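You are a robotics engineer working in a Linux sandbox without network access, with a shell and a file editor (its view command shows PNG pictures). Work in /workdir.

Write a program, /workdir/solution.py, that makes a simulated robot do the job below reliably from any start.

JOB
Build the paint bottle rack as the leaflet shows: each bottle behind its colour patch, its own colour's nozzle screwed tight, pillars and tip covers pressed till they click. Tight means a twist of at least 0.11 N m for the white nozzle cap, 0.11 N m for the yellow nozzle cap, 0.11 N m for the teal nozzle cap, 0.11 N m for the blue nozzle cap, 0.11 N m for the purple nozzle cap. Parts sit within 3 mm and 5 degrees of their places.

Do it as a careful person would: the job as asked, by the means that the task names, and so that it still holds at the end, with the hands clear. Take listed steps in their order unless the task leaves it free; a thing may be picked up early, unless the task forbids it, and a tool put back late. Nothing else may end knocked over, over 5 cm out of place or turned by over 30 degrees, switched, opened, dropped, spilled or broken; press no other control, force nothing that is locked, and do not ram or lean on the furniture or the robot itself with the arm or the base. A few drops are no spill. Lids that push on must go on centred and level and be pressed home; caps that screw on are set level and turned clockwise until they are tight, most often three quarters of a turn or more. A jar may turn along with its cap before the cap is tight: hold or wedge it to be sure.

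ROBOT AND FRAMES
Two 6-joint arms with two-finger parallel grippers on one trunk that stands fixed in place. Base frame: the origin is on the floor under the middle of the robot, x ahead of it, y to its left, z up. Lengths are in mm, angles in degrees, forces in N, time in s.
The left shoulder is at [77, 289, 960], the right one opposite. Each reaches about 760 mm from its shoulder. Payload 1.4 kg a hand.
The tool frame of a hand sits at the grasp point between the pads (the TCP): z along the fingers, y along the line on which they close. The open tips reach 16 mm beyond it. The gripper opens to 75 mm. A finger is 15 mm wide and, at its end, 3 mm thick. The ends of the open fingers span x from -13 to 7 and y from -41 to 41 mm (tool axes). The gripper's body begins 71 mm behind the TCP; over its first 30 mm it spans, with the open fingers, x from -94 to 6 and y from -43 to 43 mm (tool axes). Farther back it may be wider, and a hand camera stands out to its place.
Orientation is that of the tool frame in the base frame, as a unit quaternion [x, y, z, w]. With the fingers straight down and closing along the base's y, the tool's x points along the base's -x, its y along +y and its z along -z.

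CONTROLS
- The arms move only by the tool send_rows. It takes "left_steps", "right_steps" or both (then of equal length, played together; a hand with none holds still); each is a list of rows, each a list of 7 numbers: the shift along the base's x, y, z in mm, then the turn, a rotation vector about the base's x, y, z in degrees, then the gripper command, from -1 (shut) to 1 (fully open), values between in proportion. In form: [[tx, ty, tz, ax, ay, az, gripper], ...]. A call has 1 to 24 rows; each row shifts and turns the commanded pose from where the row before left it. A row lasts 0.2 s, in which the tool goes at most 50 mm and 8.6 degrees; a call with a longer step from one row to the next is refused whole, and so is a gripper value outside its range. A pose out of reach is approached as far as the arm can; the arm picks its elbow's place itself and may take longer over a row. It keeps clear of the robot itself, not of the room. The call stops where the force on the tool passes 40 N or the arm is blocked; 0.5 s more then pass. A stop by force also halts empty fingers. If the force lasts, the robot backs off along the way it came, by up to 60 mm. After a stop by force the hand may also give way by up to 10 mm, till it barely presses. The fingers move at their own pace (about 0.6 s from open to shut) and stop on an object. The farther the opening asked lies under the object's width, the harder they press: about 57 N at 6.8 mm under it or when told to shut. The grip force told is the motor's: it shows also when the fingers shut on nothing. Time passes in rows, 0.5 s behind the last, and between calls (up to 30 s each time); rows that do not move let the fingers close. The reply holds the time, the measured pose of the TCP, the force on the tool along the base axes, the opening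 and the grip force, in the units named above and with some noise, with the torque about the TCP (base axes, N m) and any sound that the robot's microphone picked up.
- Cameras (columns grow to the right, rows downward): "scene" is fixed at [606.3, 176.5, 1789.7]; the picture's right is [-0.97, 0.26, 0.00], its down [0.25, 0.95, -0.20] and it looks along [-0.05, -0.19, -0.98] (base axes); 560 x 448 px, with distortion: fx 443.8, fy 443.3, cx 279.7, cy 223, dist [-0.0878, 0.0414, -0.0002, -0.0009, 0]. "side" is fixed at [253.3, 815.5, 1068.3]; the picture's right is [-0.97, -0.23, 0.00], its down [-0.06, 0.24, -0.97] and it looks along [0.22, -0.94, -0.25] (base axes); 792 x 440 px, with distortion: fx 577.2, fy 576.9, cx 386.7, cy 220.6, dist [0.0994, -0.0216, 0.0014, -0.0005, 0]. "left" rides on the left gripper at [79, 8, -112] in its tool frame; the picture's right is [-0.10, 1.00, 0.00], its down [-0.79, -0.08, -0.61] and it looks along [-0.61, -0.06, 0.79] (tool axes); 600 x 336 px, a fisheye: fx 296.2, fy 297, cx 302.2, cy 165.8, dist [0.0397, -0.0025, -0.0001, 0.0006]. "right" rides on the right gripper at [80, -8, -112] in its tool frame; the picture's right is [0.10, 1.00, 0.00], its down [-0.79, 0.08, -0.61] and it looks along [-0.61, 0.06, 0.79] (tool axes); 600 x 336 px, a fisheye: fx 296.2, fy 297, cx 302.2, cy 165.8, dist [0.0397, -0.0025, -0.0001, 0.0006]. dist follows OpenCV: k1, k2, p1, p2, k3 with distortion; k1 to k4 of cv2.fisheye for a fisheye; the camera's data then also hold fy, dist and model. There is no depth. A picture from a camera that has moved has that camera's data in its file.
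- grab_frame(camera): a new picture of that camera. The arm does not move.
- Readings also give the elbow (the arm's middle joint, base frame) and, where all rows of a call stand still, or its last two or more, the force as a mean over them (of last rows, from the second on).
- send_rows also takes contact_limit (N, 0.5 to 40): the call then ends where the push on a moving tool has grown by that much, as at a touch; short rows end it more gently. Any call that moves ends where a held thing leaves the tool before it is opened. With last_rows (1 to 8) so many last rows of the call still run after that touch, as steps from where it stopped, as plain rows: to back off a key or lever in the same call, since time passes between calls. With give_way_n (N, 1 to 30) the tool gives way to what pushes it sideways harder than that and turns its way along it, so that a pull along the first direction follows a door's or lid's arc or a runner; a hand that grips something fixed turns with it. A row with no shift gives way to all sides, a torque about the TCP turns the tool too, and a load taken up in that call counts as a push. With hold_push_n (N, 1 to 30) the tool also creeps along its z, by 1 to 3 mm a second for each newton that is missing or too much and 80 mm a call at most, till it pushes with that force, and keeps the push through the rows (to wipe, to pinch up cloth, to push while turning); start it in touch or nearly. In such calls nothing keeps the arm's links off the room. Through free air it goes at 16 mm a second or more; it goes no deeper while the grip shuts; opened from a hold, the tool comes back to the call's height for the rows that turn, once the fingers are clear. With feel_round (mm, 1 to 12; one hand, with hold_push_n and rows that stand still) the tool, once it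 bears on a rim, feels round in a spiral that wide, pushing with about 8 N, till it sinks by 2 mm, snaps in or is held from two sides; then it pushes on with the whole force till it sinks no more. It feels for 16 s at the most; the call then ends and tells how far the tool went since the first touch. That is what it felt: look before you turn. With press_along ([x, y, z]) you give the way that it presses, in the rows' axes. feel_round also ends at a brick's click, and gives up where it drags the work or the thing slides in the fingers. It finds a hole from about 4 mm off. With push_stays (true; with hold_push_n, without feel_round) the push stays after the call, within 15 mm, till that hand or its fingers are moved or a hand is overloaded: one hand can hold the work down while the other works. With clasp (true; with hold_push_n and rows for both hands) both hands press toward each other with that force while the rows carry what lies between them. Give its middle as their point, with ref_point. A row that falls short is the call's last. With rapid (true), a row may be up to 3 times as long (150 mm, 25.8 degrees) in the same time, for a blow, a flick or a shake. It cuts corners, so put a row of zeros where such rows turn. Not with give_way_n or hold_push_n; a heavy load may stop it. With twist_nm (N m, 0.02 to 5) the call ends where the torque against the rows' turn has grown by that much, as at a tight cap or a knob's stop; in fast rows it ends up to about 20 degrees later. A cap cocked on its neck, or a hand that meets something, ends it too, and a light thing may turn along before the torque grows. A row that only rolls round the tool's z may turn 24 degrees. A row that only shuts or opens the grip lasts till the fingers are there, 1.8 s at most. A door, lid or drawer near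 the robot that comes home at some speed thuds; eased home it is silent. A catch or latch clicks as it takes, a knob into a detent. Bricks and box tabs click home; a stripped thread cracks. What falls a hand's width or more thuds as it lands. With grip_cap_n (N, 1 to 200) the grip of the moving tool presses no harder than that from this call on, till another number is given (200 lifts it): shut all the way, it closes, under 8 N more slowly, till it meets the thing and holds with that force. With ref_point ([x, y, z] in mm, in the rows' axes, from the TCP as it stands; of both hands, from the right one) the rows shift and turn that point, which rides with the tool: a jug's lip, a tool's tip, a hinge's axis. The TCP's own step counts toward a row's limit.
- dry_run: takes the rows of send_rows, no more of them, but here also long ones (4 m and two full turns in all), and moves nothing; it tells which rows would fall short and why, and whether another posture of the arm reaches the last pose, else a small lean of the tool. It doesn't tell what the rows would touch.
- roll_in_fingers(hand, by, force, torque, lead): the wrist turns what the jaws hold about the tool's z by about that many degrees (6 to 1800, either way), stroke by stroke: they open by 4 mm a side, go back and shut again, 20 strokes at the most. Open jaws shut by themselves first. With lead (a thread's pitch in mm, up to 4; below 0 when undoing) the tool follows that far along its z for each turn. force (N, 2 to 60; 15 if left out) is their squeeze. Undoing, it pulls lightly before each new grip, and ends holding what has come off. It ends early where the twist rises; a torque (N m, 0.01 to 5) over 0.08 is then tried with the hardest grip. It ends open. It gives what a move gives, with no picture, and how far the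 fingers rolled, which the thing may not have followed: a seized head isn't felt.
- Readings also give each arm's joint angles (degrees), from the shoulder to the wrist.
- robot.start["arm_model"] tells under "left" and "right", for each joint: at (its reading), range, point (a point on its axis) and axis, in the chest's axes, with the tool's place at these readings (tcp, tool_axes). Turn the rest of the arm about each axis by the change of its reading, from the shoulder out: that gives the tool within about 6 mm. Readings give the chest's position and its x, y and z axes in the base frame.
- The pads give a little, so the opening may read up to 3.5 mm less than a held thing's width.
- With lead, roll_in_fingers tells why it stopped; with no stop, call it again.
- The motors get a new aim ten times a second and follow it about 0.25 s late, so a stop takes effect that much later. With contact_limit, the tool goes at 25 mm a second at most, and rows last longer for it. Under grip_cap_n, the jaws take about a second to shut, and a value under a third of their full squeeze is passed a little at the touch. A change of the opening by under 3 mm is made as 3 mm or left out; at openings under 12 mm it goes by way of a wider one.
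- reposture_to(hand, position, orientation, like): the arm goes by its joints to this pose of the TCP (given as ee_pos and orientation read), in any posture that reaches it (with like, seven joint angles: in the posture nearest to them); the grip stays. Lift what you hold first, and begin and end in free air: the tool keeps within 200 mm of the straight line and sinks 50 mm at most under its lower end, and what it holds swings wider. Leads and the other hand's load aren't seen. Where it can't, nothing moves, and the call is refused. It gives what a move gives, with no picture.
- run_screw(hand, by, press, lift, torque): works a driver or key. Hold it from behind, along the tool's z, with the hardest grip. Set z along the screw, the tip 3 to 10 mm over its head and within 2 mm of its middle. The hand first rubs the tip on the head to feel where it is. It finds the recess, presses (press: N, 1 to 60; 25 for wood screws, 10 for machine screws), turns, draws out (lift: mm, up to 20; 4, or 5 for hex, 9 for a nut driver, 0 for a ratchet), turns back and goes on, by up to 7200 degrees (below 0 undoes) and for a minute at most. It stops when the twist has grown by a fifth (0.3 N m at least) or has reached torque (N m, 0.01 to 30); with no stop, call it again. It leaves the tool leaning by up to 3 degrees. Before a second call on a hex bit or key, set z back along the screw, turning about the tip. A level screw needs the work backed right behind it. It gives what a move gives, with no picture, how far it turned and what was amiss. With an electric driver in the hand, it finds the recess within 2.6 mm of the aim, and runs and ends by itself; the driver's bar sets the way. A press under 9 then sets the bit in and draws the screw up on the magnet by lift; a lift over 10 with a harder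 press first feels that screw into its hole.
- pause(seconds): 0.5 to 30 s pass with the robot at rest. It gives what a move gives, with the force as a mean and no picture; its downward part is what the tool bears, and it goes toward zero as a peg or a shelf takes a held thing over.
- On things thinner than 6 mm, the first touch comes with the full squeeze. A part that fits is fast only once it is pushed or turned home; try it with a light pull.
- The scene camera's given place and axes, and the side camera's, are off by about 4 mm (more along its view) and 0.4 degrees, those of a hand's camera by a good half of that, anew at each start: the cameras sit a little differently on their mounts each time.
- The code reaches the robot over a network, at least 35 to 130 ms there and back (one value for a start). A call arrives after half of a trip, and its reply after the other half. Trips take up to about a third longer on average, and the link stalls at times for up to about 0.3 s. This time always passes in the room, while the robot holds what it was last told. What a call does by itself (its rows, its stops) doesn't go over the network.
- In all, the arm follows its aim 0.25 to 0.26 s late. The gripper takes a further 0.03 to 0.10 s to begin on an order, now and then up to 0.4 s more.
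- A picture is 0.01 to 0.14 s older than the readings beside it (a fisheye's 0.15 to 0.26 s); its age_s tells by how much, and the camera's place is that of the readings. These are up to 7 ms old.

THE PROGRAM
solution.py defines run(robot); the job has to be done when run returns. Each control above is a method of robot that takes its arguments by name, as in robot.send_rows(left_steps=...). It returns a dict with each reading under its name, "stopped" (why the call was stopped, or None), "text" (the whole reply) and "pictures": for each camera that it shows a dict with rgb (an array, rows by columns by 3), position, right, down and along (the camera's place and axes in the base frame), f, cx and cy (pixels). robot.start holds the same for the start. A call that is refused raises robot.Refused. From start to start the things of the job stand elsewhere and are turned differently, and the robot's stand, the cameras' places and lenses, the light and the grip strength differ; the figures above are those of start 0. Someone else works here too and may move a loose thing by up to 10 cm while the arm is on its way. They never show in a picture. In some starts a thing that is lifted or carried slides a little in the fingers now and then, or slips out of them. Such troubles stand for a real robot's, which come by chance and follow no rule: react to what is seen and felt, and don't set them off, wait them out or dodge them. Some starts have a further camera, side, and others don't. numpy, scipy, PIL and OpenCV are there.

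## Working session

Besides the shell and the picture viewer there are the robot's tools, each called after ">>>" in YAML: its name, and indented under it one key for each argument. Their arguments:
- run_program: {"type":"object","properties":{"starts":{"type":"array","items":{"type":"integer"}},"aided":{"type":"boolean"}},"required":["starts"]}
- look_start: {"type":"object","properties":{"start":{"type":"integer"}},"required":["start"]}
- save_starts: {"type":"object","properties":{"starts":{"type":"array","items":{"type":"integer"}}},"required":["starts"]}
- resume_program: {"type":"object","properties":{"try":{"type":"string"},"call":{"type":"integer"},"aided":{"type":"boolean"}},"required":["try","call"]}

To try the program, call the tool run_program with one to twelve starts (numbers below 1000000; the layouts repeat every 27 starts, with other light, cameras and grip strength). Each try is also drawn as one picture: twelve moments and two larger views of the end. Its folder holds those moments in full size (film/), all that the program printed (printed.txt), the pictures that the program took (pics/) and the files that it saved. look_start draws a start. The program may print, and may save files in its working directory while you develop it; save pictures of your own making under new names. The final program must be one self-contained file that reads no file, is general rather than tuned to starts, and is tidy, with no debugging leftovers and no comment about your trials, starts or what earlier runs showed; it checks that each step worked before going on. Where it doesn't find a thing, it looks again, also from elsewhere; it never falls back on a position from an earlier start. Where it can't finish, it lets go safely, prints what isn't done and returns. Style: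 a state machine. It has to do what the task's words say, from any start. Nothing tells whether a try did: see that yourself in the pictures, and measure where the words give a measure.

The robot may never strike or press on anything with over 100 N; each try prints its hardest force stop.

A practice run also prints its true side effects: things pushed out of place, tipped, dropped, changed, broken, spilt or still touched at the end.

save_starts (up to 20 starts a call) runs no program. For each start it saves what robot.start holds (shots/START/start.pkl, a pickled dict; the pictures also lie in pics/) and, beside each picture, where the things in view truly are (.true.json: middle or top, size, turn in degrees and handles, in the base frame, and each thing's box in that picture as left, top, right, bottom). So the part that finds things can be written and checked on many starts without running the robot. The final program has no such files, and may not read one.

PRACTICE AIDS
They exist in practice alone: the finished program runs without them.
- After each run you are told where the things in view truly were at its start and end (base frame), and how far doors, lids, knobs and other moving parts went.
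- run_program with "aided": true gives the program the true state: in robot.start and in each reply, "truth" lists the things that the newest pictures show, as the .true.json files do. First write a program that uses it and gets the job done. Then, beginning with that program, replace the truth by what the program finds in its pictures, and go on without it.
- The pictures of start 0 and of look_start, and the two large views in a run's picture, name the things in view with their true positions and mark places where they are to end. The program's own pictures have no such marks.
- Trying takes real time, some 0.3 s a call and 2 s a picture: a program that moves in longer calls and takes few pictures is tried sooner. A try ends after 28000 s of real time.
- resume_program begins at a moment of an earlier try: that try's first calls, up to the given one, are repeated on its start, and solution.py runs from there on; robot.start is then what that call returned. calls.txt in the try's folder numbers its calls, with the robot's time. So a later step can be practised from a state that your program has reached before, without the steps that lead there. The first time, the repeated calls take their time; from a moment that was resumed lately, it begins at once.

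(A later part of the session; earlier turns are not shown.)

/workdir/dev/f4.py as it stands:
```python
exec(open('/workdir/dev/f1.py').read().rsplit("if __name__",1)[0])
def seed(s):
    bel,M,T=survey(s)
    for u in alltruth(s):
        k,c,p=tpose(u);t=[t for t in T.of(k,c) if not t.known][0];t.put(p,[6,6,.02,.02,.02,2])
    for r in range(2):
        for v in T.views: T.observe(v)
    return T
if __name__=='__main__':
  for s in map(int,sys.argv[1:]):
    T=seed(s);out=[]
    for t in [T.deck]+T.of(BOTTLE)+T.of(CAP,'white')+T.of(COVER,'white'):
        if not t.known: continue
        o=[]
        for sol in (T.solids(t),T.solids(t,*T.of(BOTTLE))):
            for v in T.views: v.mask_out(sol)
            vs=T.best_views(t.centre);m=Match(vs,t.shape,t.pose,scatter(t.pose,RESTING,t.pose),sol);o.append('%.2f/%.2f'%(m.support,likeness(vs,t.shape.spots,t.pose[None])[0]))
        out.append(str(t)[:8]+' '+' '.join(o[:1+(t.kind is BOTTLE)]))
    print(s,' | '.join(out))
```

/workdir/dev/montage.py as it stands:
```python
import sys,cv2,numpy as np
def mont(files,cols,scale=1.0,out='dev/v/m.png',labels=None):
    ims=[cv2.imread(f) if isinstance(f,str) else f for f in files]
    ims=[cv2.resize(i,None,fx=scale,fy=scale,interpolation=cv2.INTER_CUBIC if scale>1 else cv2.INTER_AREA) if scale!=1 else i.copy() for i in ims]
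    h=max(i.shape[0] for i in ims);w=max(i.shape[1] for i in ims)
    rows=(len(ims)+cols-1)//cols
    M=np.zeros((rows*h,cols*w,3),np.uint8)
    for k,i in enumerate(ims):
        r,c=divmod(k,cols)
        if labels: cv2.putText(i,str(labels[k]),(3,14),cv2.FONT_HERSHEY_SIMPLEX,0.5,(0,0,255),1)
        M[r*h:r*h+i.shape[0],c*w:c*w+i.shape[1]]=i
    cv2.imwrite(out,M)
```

```bash
cd /workdir; cat dev/src/j_hands.py dev/src/k_fitting.py
```

```text
FIRST_LOOKS = [(520, -30, 20, 15), (600, 0, 30, 30), (480, 0, 40, 5), (560, 60, 35, 20)]
SURVEY = {  # what to look at, from the middle of the base, and the azimuth, lean and distance of the look
    "right": [(-160, -40, 0, -5, 330), (-70, -120, 65, 12, 330), (-20, 20, 25, 35, 330), (50, -240, 45, 18, 300),
              (80, -250, 0, 8, 300), (-100, -240, -45, 12, 300), (-100, -260, 0, -8, 300), (-60, -60, -15, 22, 350)],
    "left": [(-60, 30, -20, 15, 420), (-70, 120, -65, 12, 370), (-20, -20, -25, 35, 370), (50, 240, -45, 18, 340),
             (-100, 240, 45, 12, 340), (-100, 260, 0, -8, 340), (-60, 60, 15, 22, 390)]}


class Hands:
    """Looking, travelling, taking and setting down: what both arms do for every part."""

    def __init__(self, robot):
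        self.robot, self.belief = robot, Belief()
        self.table = Table(self.belief)
        self.arms = [Arm(robot, self.belief, hand) for hand in SIDE]
        scene = robot.start["pictures"]["scene"]
        R = Rotation.from_matrix(np.transpose([scene["right"], scene["down"], scene["along"]])).as_matrix()
        self.scene_camera = Frame(self.belief, Pose(scene["position"], R), None, [3, 3, 5, 0.35, 0.35, 0.35])

    def other(self, arm):
        return self.arms[1 - self.arms.index(arm)]

    def nearest_arm(self, point):
        return self.arms[int(point[1] < 0)]

    def load(self, arm):
        """The part in an arm's hand, if any."""
        return next((thing for thing in self.table.things if thing.parent is arm.model), None)

    def travel(self, arm, goal):
        thing, balls = self.load(arm), None
        if thing:
            balls = thing.balls()
            balls[:, :3] = thing.local(balls[:, :3])
        solids = self.table.obstacles(thing) + self.other(arm).solids()
        stopped = arm.follow(route(arm, goal, max(arm.opening, arm.asked_opening), solids, balls), rest=2)
        if stopped:
            raise Trouble(stopped)

    def park(self, arm):
        side = SIDE[arm.hand]
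        goal = Pose([250, 410 * side, 1020], hand_rotation(25 * side, 15))
        if np.linalg.norm(arm.pose.p - goal.p) > 40:
            self.travel(arm, goal)

    def picture(self, arm):
        picture = self.robot.grab_frame(camera=arm.hand)["pictures"][arm.hand]
        hulls = map(arm.model.camera.local.inv(), hand_hulls(arm.opening + (arm.grip == -1)))
        return self.table.add_view(picture, arm.model.camera, self.other(arm).solids(), hulls)

    def look(self, arm):
        """Measure the parts in a new picture of a hand's camera; tells which of them it shows."""
        return self.table.observe(self.picture(arm))

    def look_over_table(self):
        picture = self.robot.grab_frame(camera="scene")["pictures"]["scene"]
        return self.table.observe(self.table.add_view(picture, self.scene_camera, self.arms[0].solids() + self.arms[1].solids()))

    def go_to_see(self, arm, target, azimuth, lean, distance):
        self.park(self.other(arm))
        goal = viewpoint(arm, target, azimuth, lean, distance, self.table.obstacles() + self.other(arm).solids())
        arm.asked_opening = 75.0
        self.travel(arm, goal)

    def see_fingers(self, arm, view):
        """Learn from the outline of the open fingers how the camera sits on the hand."""
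        match = Match([view], fingers_shape(), arm.pose, self.belief.between(arm.model, view.frame), [], True)
        if match.support > 0.6 and arm.opening > 74:
            self.belief.update(arm.model, view.frame, 0.2 * match.information, 0.2 * match.pull)

    def survey(self):
        """Look at the table from many sides, which also teaches the errors of both arms, and find the parts."""
        table = self.table
        for (x, y, azimuth, lean), arm in itertools.product(FIRST_LOOKS, self.arms[::-1]):
            if not table.base.known:
                self.go_to_see(arm, np.array([x, -SIDE[arm.hand] * y, TABLE]), -SIDE[arm.hand] * azimuth, lean, 420)
                view = self.picture(arm)
                table.find_base(view)
                table.observe(view)
        if not table.base.known:
            raise Trouble("the base is nowhere to be seen")
        for arm in self.arms[::-1]:
            for x, y, *way in SURVEY[arm.hand]:
                with contextlib.suppress(Trouble):
                    self.go_to_see(arm, table.base.pose.p + [x, y, -12], *way)
                    self.look(arm)
                    self.see_fingers(arm, table.views[-1])
            self.park(arm)
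        self.look_over_table()
        table.search_all()
        table.ground = [thing.centre[:2] for thing in table.things if thing.known]

    def find(self, thing):
        """Look for a part from one place after another, first where it was or where its like are."""
        table = self.table
        alike = [other.centre for other in table.of(thing.kind) if other.known and other.parent is None]
        centre = thing.centre if thing.missed_since else np.mean(alike or [table.base.pose.p], 0)
        targets = table.base.pose.p + np.transpose(lattice((-220, -80, 80), (-300, -170, 0, 170, 300), [-12]))
        targets = [centre] * 2 + sorted(targets, key=lambda target: np.linalg.norm(target - centre))
        if table.search(thing, 0.6):
            return
        for count, target in enumerate(targets):
            arm = self.nearest_arm(target)
            with contextlib.suppress(Trouble):
                azimuth = heading(target - shoulder(arm.hand)) + 25 * (-1) ** count
                self.go_to_see(arm, np.r_[target[:2], TABLE], azimuth, -5, 260)
                self.look(arm)
                if count and table.search(thing, 0.6 if count < 5 else 0.5):
                    return
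        raise Trouble(f"the {thing} is nowhere to be seen")

    def confirm(self, arm, thing):
        """Look at a resting part from near by; it has to be about where and as it was thought to be."""
        table, before = self.table, thing.pose
        thing.loosen(0.7)
        if thing not in self.look(arm) and thing.missed_since is None and np.linalg.norm(thing.pose.p - before.p) < 6:
            thing.missed_since = table.view_count
        if thing.missed_since:
            table.lose(thing)
        elif thing.kind in (PILLAR, COVER):
            ways = table.either_way(thing, thing.pose, table.views[-1:], table.solids(thing))
            if ways[-1][0] > ways[0][0] + 0.05:
                thing.put(ways[-1][1], 1)
        step = before.to(thing.pose)
        if not thing.known or np.linalg.norm(step[:3]) > 12 or angle_between(before.R[:, 2], thing.pose.R[:, 2]) > 12:
            raise Trouble(f"the {thing} is not as it was")

    def take(self, thing, leg):
        arm, holds = leg.arm, HOLDS[thing.kind]
        hold, opening = thing.pose.inv() @ leg.take, holds.openings[leg.hold]
        self.park(self.other(arm))
        arm.asked_opening = opening
        self.travel(arm, leg.take.shifted(HOVER * UP))
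        self.confirm(arm, thing)
        goal = thing.pose @ hold
        if pose_costs(arm, goal[None], opening - 3, self.table.obstacles(thing), HOVER, 1.0)[0] == np.inf:
            raise Trouble(f"no room to take the {thing}")
        arm.move(goal.shifted(12 * UP), step=12, rest=0)
        arm.line_up(Pose(TIP), goal @ Pose(TIP), [0.2, 0.2, 0.2], 10, 1.2)
        arm.lower(Pose(TIP), goal @ Pose(TIP), 0)
        before, is_askew = arm.pose, leg.hold >= holds.straight
        arm.set_opening(0, 15 if is_askew else holds.squeeze)
        if not (8 < arm.opening < opening - 5 if is_askew else abs(arm.opening + 1 - 2 * thing.kind.radius) < 3):
            arm.set_opening(opening, 200)
            raise Trouble(f"the fingers did not close on the {thing}")
        held = before.inv() @ thing.pose
        thing.put(arm.pose @ (held if is_askew else centred(held, thing.kind, hold)), 0.7, arm.model)
        arm.weight, arm.held_width = holds.weight, arm.opening
        arm.move(arm.pose.shifted(HOVER * UP), step=12, rest=2)
        if not is_askew:
            self.see_load(arm)

    def see_load(self, arm):
        """Measure how a part sits in the fingers; it may have slid. Tells which parts the picture shows."""
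        thing = self.load(arm)
        if not arm.is_holding:
            raise Trouble(f"the {thing} has slipped from the fingers")
        shown = self.look(arm)
        if thing not in shown:
            thing.loosen(5)
            if self.table.measure(thing, self.table.views[-1], self.table.solids(thing)):
                shown.append(thing)
        return shown

    def let_go(self, arm, rise):
        arm.weight = 0.0
        arm.relax()
        arm.set_opening(arm.opening + 10, 200)
        arm.move(arm.pose.shifted(rise * UP), step=10, rest=2)

    def set_down(self, arm, spots, wish):
        """Put the held part on the table, to be taken again in another way."""
        thing, table = self.load(arm), self.table
        kind = thing.kind
        goal = resting_place(arm, thing, spots, wish, table.obstacles(thing))
        self.travel(arm, goal.shifted(30 * UP))
        self.see_load(arm)
        goal = resting_place(arm, thing, [(goal @ thing.local)(UP * kind.length / 2)[:2]], goal, table.obstacles(thing))
        if gaps((goal @ thing.local)(thing.balls()[None, :, :3]), thing.balls()[:, 3], table.solids(thing))[0] < 8 and kind is not DECK:
            raise Trouble(f"something is where the {thing} was to go")
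        arm.move(goal.shifted(8 * UP), step=10, rest=0)
        for _ in range(3):
            if arm.pose.p[2] > goal.p[2] + 0.8:
                arm.lower(Pose(), goal, 1.5)
        tilt = 90 * round(angle_between(thing.pose.R[:, 2], UP) / 90)
        thing.put(kind.resting(*thing.centre[:2], heading(thing.pose.R[:, 2 if tilt == 90 else 0]), tilt), 2.5)
        self.let_go(arm, HOVER)
        if thing not in self.look(arm) and not thing.missed_since:
            thing.loosen(3)


def centred(held, kind, hold):
    """A part's pose in the tool once the fingers have closed on it and squared it up."""
    grip = hold(TIP) * [0, kind is DECK, 1]
    if kind.period:
        across = held.R[:, abs(held.R[1]).argmax()]
        R = swing(across, Y * np.sign(across[1]))
    else:
        R = swing(held.R[:, 2], held.R[:, 2] * [1, 0, 1])
    held = held.turned(R, held(grip))
    return held.shifted(-held(grip)[1] * Y)
CAP_SEAT, CAP_TIGHT, CAP_LEAD = 99.5, 95.0, 3.0
TIGHT_TWIST = 0.2
FITS = {  # height above the seat of the first touch, weights of the part's turns when lining up, and whether it clicks
    PILLAR: (11.5, [0.15, 0.15, 0], True), DECK: (11.8, [0.8, 0.3, 2.8], False), BOTTLE: (50.0, [0.3, 0.3, 0.5], False),
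    CAP: (9.3, [0.15, 0.15, 0], False), COVER: (12.5, [0.15, 0.15, 0], True)}
GAP = 7.0


class Step:
    """One part to be fitted: the parts that will do, what it goes on, and where on that."""

    def __init__(self, things, parent, place):
        self.things, self.parent, self.local = things, parent, Pose(place)
        self.thing, self.is_done = things[0], False
        self.troubles, self.shunned = 0, []

    @property
    def seat(self):
        return self.parent.pose @ self.local


class Fitter(Hands):
    """Putting parts in their places."""

    def offer(self, arm, step):
        """Bring the held part over its seat; tells the turn about the seat's axis that suits the arm."""
        thing, holds = step.thing, HOLDS[step.thing.kind]
        spins = spin(np.arange(0, 360, thing.kind.period or 5))
        tools = step.seat @ spins @ thing.local.inv()
        costs = fitting_costs(arm, holds, tools, self.table.obstacles(thing))
        if costs.min() == np.inf:
            raise Trouble(f"the {thing} cannot be fitted as it is held")
        self.travel(arm, tools[costs.argmin()].shifted((FITS[thing.kind][0] + GAP + 12) * UP))
        return spins[costs.argmin()]

    def aim(self, arm, step, turned, offset):
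        """Line the held part up just over its first touch, by what the camera shows of both."""
        thing = step.thing
        contact, weights, _ = FITS[thing.kind]

        def goal():
            return (step.seat @ turned).shifted(contact * UP + offset)

        for count in range(4):
            shown = self.see_load(arm)
            if thing not in shown:
                raise Trouble(f"the {thing} does not show in the fingers")
            miss = thing.pose.to(goal())
            if np.linalg.norm(miss[:3] + GAP * UP) > 7:
                arm.move((goal() @ thing.local.inv()).shifted((GAP + 2) * UP), step=8, rest=0)
            before = arm.pose
            arm.line_up(thing.local, goal(), weights, GAP)
            if count and np.linalg.norm(arm.pose.p - before.p) < 2:
                break
            arm.rows(arm.still(1))
        return goal()

    def height(self, step):
        return step.seat.inv()(step.thing.pose.p)[2]

    def push(self, arm, thing, goal, force):
        stopped = arm.press(goal @ thing.local.inv(), thing.local.p, force, rest=2)
        if stopped:
            raise Trouble(stopped)

    def enter(self, arm, step):
        """Lower the held part till it goes in; after a miss, try a little nearer to the camera or farther from it."""
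        thing = step.thing
        contact, turned = FITS[thing.kind][0], self.offer(arm, step)
        for reach in (0, 0, 2.5, -2.5, 4.5, -4.5):
            offset = reach * unit(arm.pose.R[:, 2] * [1, 1, 0])
            goal = self.aim(arm, step, turned, offset)
            arm.lower(thing.local, goal, 5)
            self.push(arm, thing, goal.shifted(-8 * UP), 2.5)
            if self.height(step) < contact - 5:
                return turned
            arm.relax()
            arm.move((goal @ thing.local.inv()).shifted((GAP + 2) * UP), step=6, rest=2)
            self.table.base.loosen(0.5)
            step.parent.loosen(1)
        raise Trouble(f"the {thing} does not go in")

    def press_home(self, arm, step, turned):
        thing, seat = step.thing, step.seat @ turned
        if thing.kind is BOTTLE:
            arm.move((seat @ thing.local.inv()).shifted(3 * UP), step=8)
        arm.heard = ""
        for force in (6, 10, 13, 16, 19, 22, 25, 28) if FITS[thing.kind][2] else (2, 4, 7):
            self.push(arm, thing, seat, force)
            if arm.heard if FITS[thing.kind][2] else self.height(step) < 1:
                break
        else:
            if FITS[thing.kind][2] or self.height(step) > 3:
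                raise Trouble(f"the {thing} does not go home")

    def fit(self, arm, step):
        """Put the held part in its place, let go of it and see that it sits there."""
        thing = step.thing
        turned = self.enter(arm, step)
        self.press_home(arm, step, turned)
        thing.put(step.seat @ turned, 2, step.parent)
        self.table.base.loosen(1.5)
        step.parent.loosen(1)
        self.let_go(arm, 12 if thing.kind is CAP else HOLDS[thing.kind].rise)
        self.check_seat(arm, step)

    def check_seat(self, arm, step):
        """See that a part sits in its place, if need be from farther off."""
        thing = step.thing
        for azimuth in (None, 0, 30, -30):
            if azimuth is not None:
                self.go_to_see(arm, thing.centre, heading(thing.centre - shoulder(arm.hand)) + azimuth, 35, 240)
            if thing in self.look(arm):
                off = step.local.inv() @ thing.local
                if np.linalg.norm(off.p) < 2.5 and angle_between(off.R[:, 2], UP) < 3:
                    return
        raise Trouble(f"the {thing} does not sit in its place")

    def screw(self, step):
        """Turn a seated cap clockwise, stroke by stroke, till two strokes in a row meet the twist of a tight cap."""
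        cap, bottle = step.thing, step.parent
        arm, lean, azimuths = stroke_plan(self.arms, cap, self.table.obstacles(cap, bottle))
        self.park(self.other(arm))
        arm.asked_opening = 42
        self.travel(arm, stroke_tools(cap, azimuths[len(azimuths) // 2], lean).shifted(25 * UP))
        self.look(arm)
        arm.move(stroke_tools(cap, azimuths[len(azimuths) // 2], lean), step=8, rest=0)
        turned, stops = 0.0, 0
        while stops < 2:
            if turned > 1500:
                raise Trouble(f"the {cap} does not get tight")
            back = np.arange(azimuths[0], arm.azimuth, -7.0)[::-1]
            arm.follow(arm.model.joints(stroke_tools(cap, np.r_[back, azimuths[0]], lean)), rest=2)
            self.look(arm)
            start = stroke_tools(cap, azimuths[0], lean)
            arm.line_up(Pose(TIP), start @ Pose(TIP), [0.1, 0.1, 0.02], 0, 1.5)
            arm.set_opening(0, 24 + max(turned - 800, 0) / 40)
            if abs(arm.opening + 1 - 2 * CAP.radius) > 3:
                raise Trouble(f"the fingers did not close on the {cap}")
            before, stroke = arm.azimuth, np.linspace(azimuths[0], azimuths[-1], len(azimuths) * 3 // 4 + 1)[1:]
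            stopped = arm.follow(arm.model.joints(stroke_tools(cap, stroke, lean)), learn=False, twist_nm=TIGHT_TWIST)
            angle = before - arm.azimuth
            turned += angle
            stops = (stops if angle < 15 else 0) + 1 if stopped else 0
            height = max(cap.local.p[2] - CAP_LEAD * angle / 360, CAP_TIGHT)
            cap.put(bottle.pose @ Pose(height * UP), 0.6, bottle)
            bottle.loosen(1.5)
            self.table.base.loosen(0.7)
            arm.set_opening(42, 200)
        step.local = Pose(CAP_TIGHT * UP)
        arm.move(arm.pose.shifted(25 * UP), step=10, rest=2)
        cap.loosen(2)
        self.check_seat(arm, step)
```

```bash
cd /workdir; cat dev/src/m_job.py; cat dev/g1.py dev/g4.py dev/vm.py dev/lib.py; ls runs | tail -5; ls runs/028* | head -30
```

```text
MOST_TROUBLES = 8


class Job:
    """The state machine: each state is a method that returns the next one, and any trouble leads to recover."""

    def __init__(self, robot):
        self.robot, self.hands = robot, Fitter(robot)
        self.table = table = self.hands.table
        base = table.base
        bottles, caps, covers = ({colour: table.of(kind, colour)[0] for colour in COLOURS} for kind in (BOTTLE, CAP, COVER))
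        self.stages = [
            [Step(table.of(PILLAR), base, stud) for stud in STUDS[:2]],
            [Step(table.of(PILLAR), base, stud) for stud in STUDS[2:]],
            [Step([table.deck], base, PILLAR_BODY * UP)],
            [Step([bottles[colour]], base, SLOTS[colour] * Y) for colour in COLOURS],
            [Step([caps[colour]], bottles[colour], CAP_SEAT * UP) for colour in COLOURS],
            [Step([covers[colour]], caps[colour], 30 * UP) for colour in COLOURS]]
        self.step, self.leg = self.stages[0][0], None

    def run(self):
        state = self.survey
        while state:
            try:
                state = state()
            except (Trouble, self.robot.Refused) as trouble:
                print(f"{state.__name__}: {trouble}")
                self.step.troubles += 1
                state = self.recover if self.step.troubles < MOST_TROUBLES + 3 else self.report

    def pending(self):
        """The steps of the first stage that is not complete."""
        return next(filter(None, ([step for step in stage if not step.is_done] for stage in self.stages)), [])

    def survey(self):
        self.hands.survey()
        for thing in self.table.things:
            if not thing.known:
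                self.hands.find(thing)
        return self.choose

    def choose(self):
        """Take the easiest of the steps that are due, or go on with the part that is under way."""
        steps = sorted(self.pending(), key=lambda step: step is not self.step)
        if not steps:
            return self.finish
        self.step, plans = steps[0], []
        for step in steps:
            loose = [thing for thing in step.things if thing.parent is None]
            for thing in sorted(loose, key=lambda thing: (thing is not step.thing, np.linalg.norm(thing.centre - step.seat.p))):
                if not thing.known:
                    self.step, step.thing = step, thing
                    return self.find
                if not plans or min(plan[0].cost for plan in plans) > 4 * LEG_COST:
                    spots = self.table.free_spots(thing) if thing.kind is not DECK else []
                    leg = plan_leg(self.hands.arms, thing, step.seat, self.table.obstacles(thing), spots, step.shunned)
                    plans += [(leg, step, thing)] if leg else []
        if not plans:
            raise Trouble(f"no way to fit the {self.step.thing}")
        self.leg, self.step, self.step.thing = min(plans, key=lambda plan: plan[0].cost)
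        return self.take

    def find(self):
        self.hands.find(self.step.thing)
        return self.choose

    def take(self):
        self.step.shunned.append(self.leg.take)
        self.hands.take(self.step.thing, self.leg)
        return self.fit if self.leg.is_last else self.set_down

    def set_down(self):
        thing = self.step.thing
        spots = itertools.chain([self.leg.goal(UP * thing.kind.length / 2)[:2]], self.table.free_spots(thing))
        self.hands.set_down(self.leg.arm, spots, self.leg.give)
        self.step.shunned.pop()
        return self.choose

    def fit(self):
        self.hands.fit(self.leg.arm, self.step)
        self.step.is_done = self.step.thing.kind is not CAP
        return self.choose if self.step.is_done else self.screw

    def screw(self):
        self.hands.screw(self.step)
        self.step.is_done = True
        return self.choose

    def recover(self):
        """Get the hands free and clear, and go on from what the table shows."""
        hands, thing = self.hands, self.step.thing
        for arm in hands.arms:
            if hands.load(arm) and arm.is_holding:
                arm.relax()
                arm.move(arm.pose.shifted(HOLDS[thing.kind].rise * UP), step=8, rest=2)
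                hands.set_down(arm, self.table.free_spots(thing), arm.pose)
            elif hands.load(arm):
                arm.weight = 0.0
                hands.look(arm)
                self.table.lose(thing)
        if self.step.troubles >= MOST_TROUBLES:
            return self.finish
        if not self.table.ground:
            return self.survey
        if thing.parent is not None and not self.step.is_done:
            return self.screw if thing.kind is CAP else self.finish
        return self.choose

    def finish(self):
        for arm in self.hands.arms:
            self.hands.park(arm)
        return self.report

    def report(self):
        undone = [str(step.thing) for stage in self.stages for step in stage if not step.is_done]
        print("Not fitted: " + ", ".join(undone) if undone else "The rack is built.")


def run(robot):
    Job(robot).run()
import sys;sys.path.insert(0,"/workdir/dev");from lib import *
def records(d):
    f=open(d+'/record.pkl','rb');out=[]
    while True:
        try: out.append(pickle.load(f))
        except EOFError: return out
if __name__=='__main__':
  for d in sorted(glob.glob('runs/029*')):
    S=pickle.load(open(d+'/steps.pkl','rb'))
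    for hand in SIDE:
      for k in (0,1):
        s=[x for x in S if x['hand']==hand and x['k']==k]
        q=np.array([x['q'] for x in s]);b=np.array([x['before'] for x in s]);c=np.array([x['command'] for x in s]);w=np.array([x['way'] for x in s]);q1=np.array([x['q1'] for x in s])
        print(d[-1],hand,k,q.mean(0).round(),'tau',gravity_torque(hand,q.mean(0)).round(1),'count',np.median([x['count'] for x in s]))
        for sg in (1,-1):
            mv=(sg*(q-b)>.1)
            print('   lead',sg,' '.join('%5.2f±%.2f(%d)'%(np.mean((c-q)[mv[:,j],j]),np.std((c-q)[mv[:,j],j]),mv[:,j].sum()) for j in range(6)))
        print('   idle move',np.array([np.sqrt(np.mean((q-b)[w[:,j]==0,j]**2)) for j in range(6)]),'creep',np.sqrt(((q-q1)**2).mean(0)))
import sys;sys.path.insert(0,"/workdir/dev");from g1 import *
groups=pickle.load(open('dev/groups.pkl','rb'))
# residual of the base seen from the camera, against nominal kinematics with per-group free base and joint zeros
def prep(s):
    hand=s[0]['hand'];m=ArmModel(Belief(),hand);x=s[0];m.stand(x['q'],np.zeros(6))
    tool=Pose(**x['tool']);m.errors[0]=inverse(hand,tool)-x['q']-m.bend(x['q']);mount=tool.inv()@Pose(**x['cam']);out=[]
    for x in s:
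        I=x['information'];seen=Pose(**x['local'])@stepped(np.linalg.solve(I+1e-4*np.eye(6),x['pull']))
        q=x['q']+m.bend(x['q']);base=forward(hand,q)@mount@seen
        if not out: b0=base
        d=b0.inv()@base;r=np.r_[d.p,turn_of(d.R)]
        J=np.kron(np.eye(2),b0.R.T)@jacobian(hand,q,b0.p)
        L=np.linalg.cholesky(I+1e-6*np.eye(6)).T;out.append((r,-J,L))
    return out
PRE=[prep(s) for s in groups]
def hyst(s,b):
    p=np.zeros(6);out=[]
    for x in s: p=np.clip(p-(x['q']-x['before'])/b,-1,1);out.append(p)
    return np.array(out)
def step(s,t):
    p=np.zeros(6);out=[]
    for x in s: d=x['q']-x['before'];p=np.where(abs(d)>t,-np.sign(d),p);out.append(p)
    return np.array(out)
def torque(s): return -np.clip(np.array([x['command']-x['q'] for x in s])/[.25,1.2,.7,.65,.55,.55],-1.2,1.2)
def fit(fs,name,per=False):
    As,ys=[],[]
    for s,pre in zip(groups,PRE):
        F=[f(s) for f in fs]
        A=np.vstack([L@np.hstack([J*f[i] for f in F]+[np.zeros((6,0))]) for i,(r,J,L) in enumerate(pre)][4:]);y=np.concatenate([L@r for r,J,L in pre][4:])
        N=np.vstack([L@np.hstack([np.eye(6),J*(x['q']-s[0]['q'])*0]) for x,(r,J,L) in zip(s,pre)][4:]);Pj=np.eye(len(y))-N@np.linalg.pinv(N)
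        As.append(Pj@A);ys.append(Pj@y)
        if per: print('   ',s[0]['hand'],np.linalg.lstsq(As[-1],ys[-1],rcond=None)[0])
    A,y=np.vstack(As),np.concatenate(ys);b=np.linalg.lstsq(A,y,rcond=None)[0] if fs else np.zeros(0)
    print(name,'chi2/view %.2f'%(6*np.mean((y-A@b)**2)),b)
fit([],'none');fit([lambda s:step(s,.3)],'step.3');fit([lambda s:step(s,.1)],'step.1')
for b in (.05,.1,.2,.4): fit([lambda s:hyst(s,b)],'hyst%.2f'%b)
fit([torque],'torque');fit([lambda s:hyst(s,.1),torque],'both');fit([lambda s:hyst(s,.1)],'hyst',True)
# montage of logged views: vm.py run out cols scale n1 n2 ... (optional crop=x0,y0,x1,y1 in doubled pixels)
import sys,glob,cv2,numpy as np
a=sys.argv[1:];crop=[x for x in a if x.startswith('crop=')];a=[x for x in a if not x.startswith('crop=')]
d=glob.glob('/workdir/runs/%s*'%a[0])[0];cols=int(a[1]);sc=float(a[2]);ims=[]
for n in a[3:]:
    im=cv2.imread('%s/v%03d.jpg'%(d,int(n)))
    if crop: x0,y0,x1,y1=map(int,crop[0][5:].split(','));im=im[y0:y1,x0:x1]
    elif ims or im.shape[1]!=1200: im=cv2.resize(im,(1200,672))
    im=cv2.resize(im,None,fx=sc,fy=sc,interpolation=cv2.INTER_AREA if sc<1 else cv2.INTER_CUBIC);cv2.putText(im,n,(4,16),0,.55,(0,255,255),2);ims.append(im)
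while len(ims)%cols: ims.append(0*ims[0])
cv2.imwrite('/workdir/dev/v/m.png',np.vstack([np.hstack(ims[i:i+cols]) for i in range(0,len(ims),cols)]))
import pickle,glob,time,sys,json,os,numpy as np
sys.path.insert(0,'/workdir/dev')
from montage import mont
for f in sorted(glob.glob('/workdir/dev/src/[%s]*_*.py'%os.environ.get('MODS','a-y')),key=lambda f:os.path.basename(f).split('_')[0]): exec(compile(open(f).read(),f,'exec'))
np.set_printoptions(precision=2,suppress=True,linewidth=200)
def alltruth(s):
    T=[]
    for f in glob.glob('/workdir/shots/%d/pics/*.true.json'%s):
        for t in json.load(open(f))['things']:
            if not any(u['name']==t['name'] and u['centre']==t['centre'] for u in T): T.append(t)
    return T
DATA={int(f.split('start')[1].split('/')[0]):f for f in sorted(glob.glob('/workdir/runs/02[5-7]_start*/views.pkl'))}
def picture(v,matches=(),box_=None,sc=2,gamma=.75,shapes=()):
    x0,y0,w,h=box_ or (0,0,v.rgb.shape[1],v.rgb.shape[0])
    im=cv2.resize((255*(v.rgb[y0:y0+h,x0:x0+w,::-1]/255.)**gamma).astype(np.uint8),None,fx=sc,fy=sc,interpolation=cv2.INTER_CUBIC)
    def dots(uv,col,r=7):
        for u in (uv-[x0,y0]+.5)*sc-.5:
            if abs(u).max()<3000: cv2.circle(im,tuple((u*8).astype(int)),r,col,-1,cv2.LINE_AA,3)
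    for m,ok in matches:
        e=m.edges[0]
        if hasattr(m,'found') and len(m.found)==len(e.at): dots((e.at+m.shift[:,None]*e.normal)[m.found],(0,255,0),9)
        dots(e.at,(0,0,255) if ok else (255,0,255))
    for shape,pose in shapes: dots(Edges(v,shape,pose,[],1).at,(255,128,0))
    return im
028_start0
029_start1
029_start2
029_start3
030_start1
calls.txt
film
film.png
log.txt
pics
printed.txt
solution.py
v001.jpg
v002.jpg
v003.jpg
v004.jpg
v005.jpg
v006.jpg
v007.jpg
v008.jpg
v009.jpg
v010.jpg
v011.jpg
v012.jpg
v013.jpg
v014.jpg
v015.jpg
v016.jpg
v017.jpg
v018.jpg
v019.jpg
v020.jpg
v021.jpg
v022.jpg
v023.jpg
```

View /workdir/start0/pics/000_scene.png

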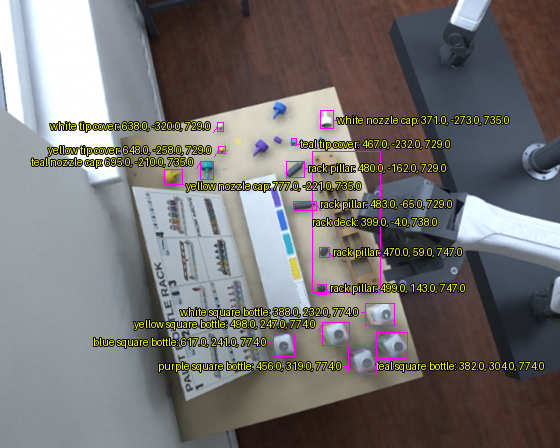

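```bash
cd /workdir; wc runs/028_start0/log.txt; grep -v "observe\|search" runs/028_start0/log.txt | cut -c1-150 | sed -n 1,215p
```

```text
  912  9632 57083 runs/028_start0/log.txt
    0 SURVEY pillar cpu 0
   59    plan_leg pillar left -29/37 0/37 hold92 last=True cost 8 to [603. 185. 742.] 1.0s
   59 TAKE pillar cpu 50
   95    line_up True [ -4.2   2.1 -10.3   0.7   1.   -0.2]
   97    lower [-0.5 -0.7 -0.2  0.1 -0.1 -0.3]
   98    set_opening 0 -> 16.8 56.9N
  100 FIT pillar cpu 50
  108    line_up True [-3.6  1.3 -8.6  0.8  0.4  0.2]
  109    line_up True [-3.5  0.9 -8.   0.8  0.3  0.1]
  111    lower [ 0.2 -0.2  2.4  0.5 -0.7  0.1]
  112    push 2.5 [ 1.2  0.2 -2.   0.4 -0.7  0.1] F[1.8 0.5 3.1]
  114    push 6 [ 2.   0.4  2.4  0.4 -0.7  0.1] F[ 1.8 -0.1  5.8]
  116    push 10 [ 3.6  0.4  5.   0.3 -1.1  0.1] F[ 2.7 -0.4  9.9]
  117    push 13 [ 5.  -0.3  6.9  0.4 -1.4  0.1] F[ 3.4 -1.  13.4]
  119    take ['heard: snap']
  119    push 16 [ 5.5  0.5  9.2  0.2 -1.2  0.2] F[ 2.2 -0.4 14.6]
  121    set_opening 27 -> 26.7 0.1N
  123    check_seat [0.  0.  0.1 0.1 0.1]
  123    plan_leg pillar right 26/44 105/-37 hold51 last=False cost 33 to [ 485. -180.  720.] 3.3s
  123    plan_leg pillar left -7/44 -150/-37 hold51 last=False cost 33 to [470. -30. 720.] 4.0s
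  123    plan_leg pillar right 45/44 14/44 hold96 last=True cost 8 to [ 602. -137.  742.] 0.6s
  123 TAKE pillar cpu 59
  145    line_up True [ -2.8  -2.8 -13.5  -1.    0.5  -0.3]
  147    lower [-2.  -0.7 -8.1 -0.6  0.2 -0.2]
  148    set_opening 0 -> 16.8 56.9N
  150 FIT pillar cpu 60
  162    line_up True [-2.6 -1.  -9.3 -0.7  0.5 -2.8]
  165    line_up True [-3.1 -1.6 -9.3 -0.4  0.8 -2.7]
  167    lower [ 0.3 -0.9  0.4 -0.2 -0.2 -2.8]
  168    push 2.5 [ 0.8 -0.1 -3.  -0.3 -0.5 -0.7] F[ 0.2 -0.1  3.7]
  173    line_up True [-2.8 -0.7 -7.6 -1.3  0.3 -0.7]
  178    line_up True [-2.8 -1.2 -7.7 -0.7  0.6 -1.9]
  179    lower [ 0.1 -0.8 -0.2 -0.5 -0.1 -1.8]
  181    push 2.5 [ 1.2 -0.6 -4.2 -0.1 -0.2 -0.7] F[ 1.4 -0.3  3.7]
  188    line_up True [-3.1 -0.9 -9.3 -1.2  1.2 -0.9]
  196    line_up True [-2.6 -1.2 -7.6 -0.9  1.2 -1.2]
  197    line_up True [-2.1 -1.1 -7.2 -0.7  1.1 -1.1]
  199    lower [ 0.5 -0.6  0.3 -0.5  0.4 -1.1]
  200    push 2.5 [ 1.4 -1.  -6.9 -0.4  0.2 -0.6] F[-7.9 -2.6  5.5]
  208    line_up True [-1.6 -0.5 -4.7 -0.6 -0.8 -0.1]
  210    line_up True [-1.6 -0.5 -4.9 -0.4 -0.7 -0.3]
  211    lower [ 0.2 -0.7  0.2 -0.3 -1.2 -0.3]
  213    push 2.5 [-1.4 -0.8 -5.2 -0.4  0.1 -0.2] F[2.5 1.  3.2]
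  219    line_up True [-3.1 -0.9 -9.8 -1.2  1.1 -0.5]
  222    line_up True [-3.1 -1.2 -9.1 -0.9  1.1 -0.6]
  224    lower [-0.1  0.  -0.  -0.7  0.3 -0.6]
  225    push 2.5 [ 0.8 -1.1 -6.9 -0.5  0.1 -0.6] F[-4.3 -1.2  5. ]
  232    line_up True [-2.6 -0.5 -8.  -0.5  0.1 -0.7]
  236    line_up True [-2.7 -0.8 -9.  -0.4  0.2 -0.5]
  238    lower [ 0.5 -0.4  0.1 -0.2 -0.6 -0.7]
  240    push 2.5 [ 1.1 -1.4 -7.5 -0.1 -0.6 -0.7] F[0.  0.  6.3]
  242 TROUBLE at enter:81 < fit:99 < fit:80
fit: the pillar does not go in
  242 RECOVER pillar cpu 63
  251    lower [ 3.8 -0.8 -1.1  0.5 -0.4 -0.4]
  253    lower [ 4.1 -1.1 -1.   0.5 -0.4 -0.5]
  255    lower [ 4.3 -1.3 -0.7  0.5 -0.4 -0.5]
  257    set_opening 26 -> 26.4 0.0N
  259    plan_leg pillar right 95/52 15/52 hold100 last=True cost 10 to [ 603. -138.  742.] 0.6s
  259 TAKE pillar cpu 64
  267    line_up True [ -2.   -2.6 -11.3  -0.    0.4   0.3]
  268    lower [-0.  -1.1 -3.1  0.5 -0.1  0.3]
  269    set_opening 0 -> 16.5 56.7N
  271 FIT pillar cpu 65
  285    line_up True [-3.  -1.  -9.2 -0.3  0.6 -0.1]
  285    line_up True [-3.  -0.8 -8.4 -0.3  0.6 -0.1]
  287    lower [ 0.4  0.4  1.9 -0.1 -0.4 -0.2]
  289    push 2.5 [ 1.5 -0.1 -0.7  0.1 -0.6 -0.2] F[-1.2 -0.3  3.4]
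  290    push 6 [ 2.3  0.   1.6  0.1 -0.8 -0.2] F[ 0.5 -0.   6.2]
  292    push 10 [ 4.   0.5  3.7  0.2 -1.2 -0.1] F[-1.9 -0.6 11.6]
  294    push 13 [ 5.   0.5  5.1  0.3 -1.4 -0.2] F[-1.4 -0.7 14.2]
  295    take ['heard: snap']
  295    push 16 [ 7.3  1.5  8.8  0.4 -1.6 -0.1] F[ 0.5  0.1 16.7]
  298    set_opening 27 -> 26.7 0.0N
  299    check_seat [-0.  -0.2  0.  -0.   0.1]
  299    plan_leg pillar left -6/44 90/-37 hold49 last=False cost 31 to [470.  45. 720.] 4.4s
  299    plan_leg pillar right 26/0 90/0 hold25 last=False cost 29 to [ 425. -243.  729.] 4.6s
  299    plan_leg pillar right 26/44 105/-37 hold51 last=False cost 33 to [ 485. -180.  720.] 3.8s
  299    plan_leg pillar left -6/44 90/-37 hold49 last=False cost 30 to [470.  45. 720.] 4.6s
  299 TAKE pillar cpu 83
  325    line_up True [-4.7 -1.4 -9.  -0.7  0.5  0.2]
  326    lower [-1.2  0.6 -1.1 -0.3 -0.4  0.3]
  327    set_opening 0 -> 16.8 56.9N
  329 SET_DOWN pillar cpu 84
  336    lower [ 3.6 -1.  -0.6  0.2 -1.1 -0.4]
  338    set_opening 27 -> 26.7 0.1N
  340    plan_leg pillar right -89/-30 44/59 hold107 last=True cost 17 to [566. 185. 743.] 0.2s
  340 TAKE pillar cpu 85
  352    line_up True [ -5.8   1.8 -10.3   0.4   1.7   0.2]
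  354    lower [ 0.9  0.  -0.2 -0.   0.1  0.2]
  355    set_opening 0 -> 16.8 57.3N
  357 FIT pillar cpu 85
  369    line_up True [-1.9 -1.9 -9.7 -0.5  0.7  0. ]
  376    line_up True [-1.6 -1.6 -9.2 -0.6  0.6 -0.2]
  383    line_up True [-1.3 -1.6 -8.7 -0.7  0.6 -0.2]
  385    lower [ 0.9 -0.   0.4 -0.2  0.  -0.2]
  386    push 2.5 [ 1.4  0.3 -6.4 -0.1 -0.1 -0.2] F[-5.9 -5.4  4.6]
  395    line_up True [-0.6 -0.6 -4.3 -0.2  0.3  0. ]
  395 TROUBLE at aim:47 < enter:72 < fit:99 < fit:80
fit: the pillar does not show in the fingers
  395 RECOVER pillar cpu 87
  403    lower [ 1.5  1.9 -2.3  0.6 -0.7 -0.2]
  405    lower [ 1.6  1.8 -2.2  0.7 -0.7 -0.2]
  407    lower [ 1.4  1.9 -2.2  0.6 -0.7 -0.2]
  409    set_opening 27 -> 26.7 0.1N
  411    plan_leg pillar left -10/29 -15/29 hold88 last=True cost 9 to [567. 185. 742.] 0.6s
  411 TAKE pillar cpu 88
  423    line_up True [ -5.9   1.9 -11.1   0.7   1.3   0.2]
  425    lower [-1.3  0.4 -1.4  0.2  0.1  0.1]
  426    set_opening 0 -> 16.8 57.4N
  428 FIT pillar cpu 89
  434    line_up True [-4.2  1.2 -9.5  0.2  0.7  0. ]
  439    line_up True [-4.3  1.  -9.2  0.1  0.7 -0. ]
  440    lower [-0.8  0.1  0.9 -0.1 -0.4 -0. ]
  442    push 2.5 [ 1.  -0.3 -1.4 -0.1 -0.2 -0.1] F[ 1.7 -0.5  2.9]
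  444    push 6 [ 1.4  0.3  1.4 -0.1 -0.4 -0. ] F[ 3.9 -0.5  7.7]
  445    push 10 [ 3.1  0.3  3.3 -0.1 -0.7 -0. ] F[ 3.  -0.4 11.1]
  447    push 13 [ 4.6 -0.3  5.  -0.1 -1.  -0. ] F[ 2.8 -0.7 13.6]
  448    take ['heard: snap']
  448    push 16 [ 4.7 -0.1  6.9 -0.1 -0.9 -0.1] F[ 1.9 -0.6 15.3]
  450    set_opening 26 -> 26.4 0.1N
  452    check_seat [-0.1  0.  -0.   0.3  0.1]
  452    plan_leg pillar left -7/45 90/-37 hold49 last=False cost 30 to [470.  45. 720.] 4.3s
  452 TAKE pillar cpu 94
  462    line_up True [ -2.6   4.6 -11.9   0.9   1.4  -0. ]
  464    lower [-0.2  1.9 -2.1  0.2  0.7  0. ]
  465    set_opening 0 -> 16.5 56.9N
  467 SET_DOWN pillar cpu 95
  476    lower [ 2.9 -1.2 -0.4 -0.5 -1.2 -0.1]
  478    set_opening 26 -> 26.4 0.0N
  480    plan_leg pillar right 44/37 14/37 hold92 last=True cost 8 to [ 566. -137.  742.] 1.0s
  480 TAKE pillar cpu 97
  492    line_up True [ -2.7  -2.1 -11.3  -0.7   0.5  -0. ]
  494    lower [-1.5  0.3 -5.3 -0.3  0.   0.1]
  495    set_opening 0 -> 16.5 56.9N
  497 FIT pillar cpu 97
  511    line_up False [-3.  -1.2 -7.2 -0.9  0.3 -0.8]
  515    line_up True [-2.6 -1.2 -7.8 -0.7  0.3 -1.4]
  516    lower [ 0.7 -0.2  1.  -0.5 -0.7 -1.3]
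  518    push 2.5 [ 0.8 -0.7 -4.4 -0.3 -0.3 -0.9] F[ 1.4 -0.2  3.3]
  523    line_up True [-3.1 -1.3 -9.  -1.1  0.5 -0.8]
  527    line_up True [-3.4 -1.2 -9.7 -0.9  0.8 -1.2]
  529    lower [ 0.4 -0.4  0.6 -0.6 -0.3 -1.3]
  530    push 2.5 [ 1.3 -0.6 -3.5 -0.3 -0.3 -0.7] F[ 0.2 -0.4  3. ]
  538    line_up True [-3.1 -0.7 -8.5 -1.1  0.9 -0.9]
  545    line_up True [-3.1 -0.9 -9.1 -1.   1.1 -1.2]
  547    lower [ 0.2 -0.3 -0.3 -0.8  0.1 -1.3]
  548    push 2.5 [ 1.5 -0.7 -6.5 -0.4 -0.1 -0.9] F[-5.2 -2.   5.1]
  553    line_up True [-1.5 -0.6 -4.9 -0.4 -1.  -0.2]
  553    line_up True [-1.8 -0.4 -5.2 -0.3 -1.  -0.2]
  556    lower [ 0.2  1.   0.3 -0.  -1.5 -0.1]
  557    push 2.5 [-0.2 -0.1 -6.5 -0.3 -0.5 -0.2] F[ 1.5 -0.1  7.2]
  568    line_up True [-3.1 -1.6 -9.5 -1.   0.5 -2.1]
  572    line_up True [-3.  -1.6 -9.2 -0.4  0.7 -2.4]
  574    lower [ 0.9 -0.6  0.7 -0.2 -0.4 -2.5]
  575    push 2.5 [ 1.3 -1.  -6.9 -0.4 -0.6 -1.1] F[1.2 0.1 5.3]
  580    line_up True [-3.5 -1.1 -9.2 -0.9  0.1 -0.3]
  581    line_up True [-3.5 -1.7 -9.7 -0.9  0.1 -0.3]
  583    lower [-0.4 -0.2 -0.1 -0.6 -0.8 -0.2]
  585    push 2.5 [-0.8 -1.6 -7.5 -0.6 -0.4 -0.3] F[1.8 0.3 7.9]
  587 TROUBLE at enter:81 < fit:99 < fit:80
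fit: the pillar does not go in
  587 RECOVER pillar cpu 100
  596    lower [ 1.4  1.3  0.2  0.5 -0.8 -0. ]
  598    set_opening 26 -> 26.4 0.2N
  600    plan_leg pillar right 34/44 14/44 hold96 last=True cost 8 to [ 566. -137.  743.] 0.7s
  600 TAKE pillar cpu 102
  607    line_up True [ -2.1  -3.5 -13.8  -1.1   0.1  -0.3]
  609    lower [-0.  -0.6 -3.  -0.3 -0.5 -0.2]
  610    set_opening 0 -> 16.8 57.6N
  612 FIT pillar cpu 102
  626    line_up False [-2.7 -0.1 -6.2 -0.5  0.2 -0.2]
  627    line_up True [-2.2 -1.2 -5.9 -0.5 -0.1 -0.4]
  629    lower [ 0.2 -0.2  1.3 -0.3 -0.7 -0.4]
  631    push 2.5 [ 0.9 -1.  -2.7 -0.2 -0.5 -0.4] F[-0.4  0.1  3.3]
  632    push 6 [ 1.3 -0.1  0.7 -0.1 -0.7 -0.3] F[1.  0.3 5.7]
  634    push 10 [ 3.4 -0.4  2.6  0.  -1.1 -0.4] F[-0.8 -0.4 10.4]
  636    push 13 [ 4.3  0.   3.9  0.1 -1.3 -0.4] F[-0.2 -0.1 13.6]
  637    take ['heard: snap']
  637    push 16 [ 4.7  0.5  5.6  0.2 -1.4 -0.4] F[-1.5 -0.3 15.8]
  639    set_opening 27 -> 26.7 0.1N
  641    check_seat [ 0.   0.1 -0.2  0.1  0.1]
  641    plan_leg deck left 2/29 0/29 hold9 last=True cost 11 to [585.  23. 784.] 0.1s
  641 TAKE deck cpu 103
  652    line_up True [-3.2  3.2 -9.9  0.5  0.4  0. ]
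  654    lower [-0.1  0.4 -1.5 -0.3 -0.4 -0. ]
  655    set_opening 0 -> 16.5 56.8N
  657 FIT deck cpu 104
  671    line_up False [-3.2 -0.1 -6.3  0.5  0.8 -0.2]
  674    line_up True [-1.5  0.7 -4.9  0.6  0.5  0. ]
  676    lower [0.4 0.5 0.  0.4 0.1 0. ]
  678    push 2.5 [ 1.9 -0.6 -3.4  0.1 -0.5  0. ] F[0.5 0.  2.3]
  683    line_up True [-2.8  1.6 -8.7  0.6  0.4  0. ]
  684    line_up True [-2.8  1.8 -9.6  0.6  0.4  0.1]
  686    lower [-1.3  0.4 -2.1  0.3 -0.1 -0.1]
  687    push 2.5 [ 1.   0.3  0.6 -0.  -0.4  0. ] F[ 2.3 -0.8  1.8]
  689    push 2 [ 0.8 -0.  -1.8 -0.  -0.4  0. ] F[-0.2  0.6  1.6]
  690    push 4 [ 0.8 -0.1  1.7 -0.1 -0.3  0.1] F[ 4.5 -2.2  5.5]
  692    set_opening 26 -> 26.4 0.0N
  694    check_seat [-0.2  0.2 -0.4  0.1 -0. ]
  694    plan_leg white bottle left 6/44 0/44 hold96 last=True cost 9 to [585. 143. 743.] 0.2s
  694 TAKE white bottle cpu 105
  700    line_up True [-5.   2.  -9.4 -0.1  1.  -0.2]
  702    lower [-0.2  0.5  0.6 -0.6 -0.7 -0.1]
  704    set_opening 0 -> 38.6 27.0N
  705 FIT white bottle cpu 106
  714    line_up True [-1.7  0.6 -5.6  0.4 -0.1  0.1]
  716    line_up True [-1.6  1.  -4.8 -0.  -0.3 -0.1]
  718    lower [-0.3  0.1  1.2 -0.1 -0.8 -0.2]
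  719    push 2.5 [-0.9 -0.  -4.6 -0.2 -0.  -0.1] F[ 1.7 -1.4  5.8]
  729    line_up True [-1.4  1.  -4.8 -0.1  1.3 -0.1]
  739    line_up False [-0.1  1.3 -3.7 -0.3  1.   0. ]
  741    lower [ 1.6  1.9  1.  -0.4  0.5  0.1]
  743    push 2.5 [ 2.4  0.1 -3.5 -0.4  0.1  0. ] F[-2.5  0.4  3.2]
  756    line_up False [-1.9  0.7 -8.2 -0.4  0.8 -0.3]
```

```bash
cd /workdir; cat dev/f1.py; ls dev/*.pkl dev/v | head -40; ls runs/027_start* -d; ls runs/$(ls runs | grep 027 | head -1); head -c 1500 dev/f6.py
```

```text
import os;os.environ['MODS']='abdefg'
exec(open('/workdir/dev/lib.py').read())
def read_pose(p): return Pose(p['position'],Rotation.from_matrix(np.array([p['right'],p['down'],p['along']]).T).as_matrix())
KN={'pillar':PILLAR,'deck':DECK,'bottle':BOTTLE,'cap':CAP,'cover':COVER}
def tpose(t):
    k=KN[t['name'].split()[-1]];c=t['centre']
    return (k,'wood',Pose([c[0],c[1],734],about(2,wrap(t['yaw']+90,180)))) if k is DECK else (k,'dark' if k is PILLAR else t['name'].split()[0],k.resting(c[0],c[1],t['yaw'],t['tilt']))
def survey(s,idx=(1,2,5,6,9,10,11,12,13,14,15,18,19,23,27)):
    D=pickle.load(open(DATA[s],'rb'));bel=Belief();M={h:ArmModel(bel,h) for h in SIDE};T=Table(bel)
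    scene=Frame(bel,read_pose(D[0]['pic']),None,[3,3,5,.35,.35,.35])
    for i in idx:
        d=D[min(i,len(D)-1)]
        if d['cam']=='scene': v=T.add_view(d['pic'],scene,[])
        else:
            m=M[d['cam']];a=d['arms'][d['cam']];m.stand(a['q'],a['play']);v=T.add_view(d['pic'],m.camera,[],[m.camera.local.inv()(c) for c in hand_hulls(75)])
        if not T.base.known:
            P=next(T.guesses(T.base,[v]))[0];T.base.put(P[likeness([v],T.base.shape.spots,P,8).argmax()],RESTING*[30,30,0,0,0,2])
            m=Match([v],T.base.shape,T.base.pose,scatter(T.base.pose,[6,6,20,3,3,2],T.base.pose),[]);bel.update(T.base,v.frame,m.information,m.pull,False)
        T.observe(v)
    return bel,M,T
OFF=[0]
def check(s,T,t):
    L=[tpose(u) for u in alltruth(s)];L=[p for k,c,p in L if k is t.kind and c==t.colour]
    if not L: return ''
    p=min(L,key=lambda p:np.linalg.norm(p.p-t.pose.p));d=np.linalg.norm(p.p-t.pose.p-OFF[0]);
    if t.kind is DECK: OFF[0]=p.p-t.pose.p;d=0
    a=angle_between(p.R[:,2],t.pose.R[:,2])
    return '' if d<5 and a<10 else 'WRONG %.0f %.0f'%(d,a)
if __name__=='__main__':
  for s in map(int,sys.argv[1:]) if sys.argv[1:] else DATA:
    t0=time.time();bel,M,T=survey(s);t1=time.time();out=[];F={};old=T.search
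    def srch(t,l):
        r=old(t,l);F[t]=[e for e in T.found if e[2]];return r
    T.search=srch;T.search_all();OFF[0]=0
    for t in T.things[1:]:
        f=F[t];c=check(s,T,t) if t.known else 'MISSING'
        if c or f[0][0]<.62 or os.environ.get('V'): out.append('%s %s %s'%(t,c,' '.join('%.2f'%e[0] for e in f[:2])))
    print(s,'%.0fs'%(time.time()-t1),T.base.pose.inv()(T.leaflet.pose.p)[:2].round(),' | '.join(out),flush=True)
dev/ba.pkl
dev/bench.pkl
dev/calib.pkl
dev/d3.pkl
dev/groups.pkl
dev/obs.pkl
dev/views.pkl

dev/v:
m.png
m1.png
m2.png
m3.png
o1.txt
o2.txt
s0.png
runs/027_start0
calls.txt
film
film.png
log.txt
pics
printed.txt
solution.py
v001.jpg
v002.jpg
v003.jpg
v004.jpg
v005.jpg
v006.jpg
v007.jpg
v008.jpg
v009.jpg
v010.jpg
v011.jpg
v012.jpg
v013.jpg
v014.jpg
v015.jpg
v016.jpg
v017.jpg
v018.jpg
v019.jpg
v020.jpg
exec(open('/workdir/dev/f4.py').read().rsplit("if __name__",1)[0])
import inspect
src=open('/workdir/dev/d8.py').read();exec(src[src.index('def default'):src.index('\nif __name__')])
TT=[seed(s) for s in (0,2,3,5,13,17)]
for kind,sig in ((COVER,[.01]*4+[2]),(CAP,[.01]*11+[2]),(BOTTLE,[.3,1,1,.01,.01,.01,.01,1,2]),(PILLAR,[.01]*6)):
  g=default(kind.shape)
  for it in range(2):
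    items=[];sup=[]
    for T in TT:
        for t in T.of(kind):
            if not t.known: continue
            sol=T.solids(t)
            for v in T.views: v.mask_out(sol)
            vs=T.best_views(t.centre);cov=scatter(t.pose,RESTING,t.pose);m=Match(vs,kind.shape(t.colour,g),t.pose,cov,sol);sup.append(m.support)
            items.append((*geo(m,vs,lambda g:kind.shape(t.colour,g),g,0),cov,m.step))
    g,d=solve(items,g,sig,.8);print(kind.name,g,d[-1],np.mean(sup))
ims=[]
for T in TT[:3]:
    for t in T.of(PILLAR):
        if t.pose.R[2,2]<.5 and len(ims)<8:
            v=min(T.views[:-1],key=lambda v:t.pose.R[:,2]@unit(v.pose.p-t.pose.p)+2*(v.sample(v.room,v.project(t.pose.p)[None,None])[0,0]<15));c=v.project(t.pose.p);x,y=np.clip(c-20,0,np.array(v.rgb.shape[1::-1])-40).astype(int);ims.append(picture(v,box_=(x,y,40,40),sc=3,gamma=.6))
mont(ims,8)
```

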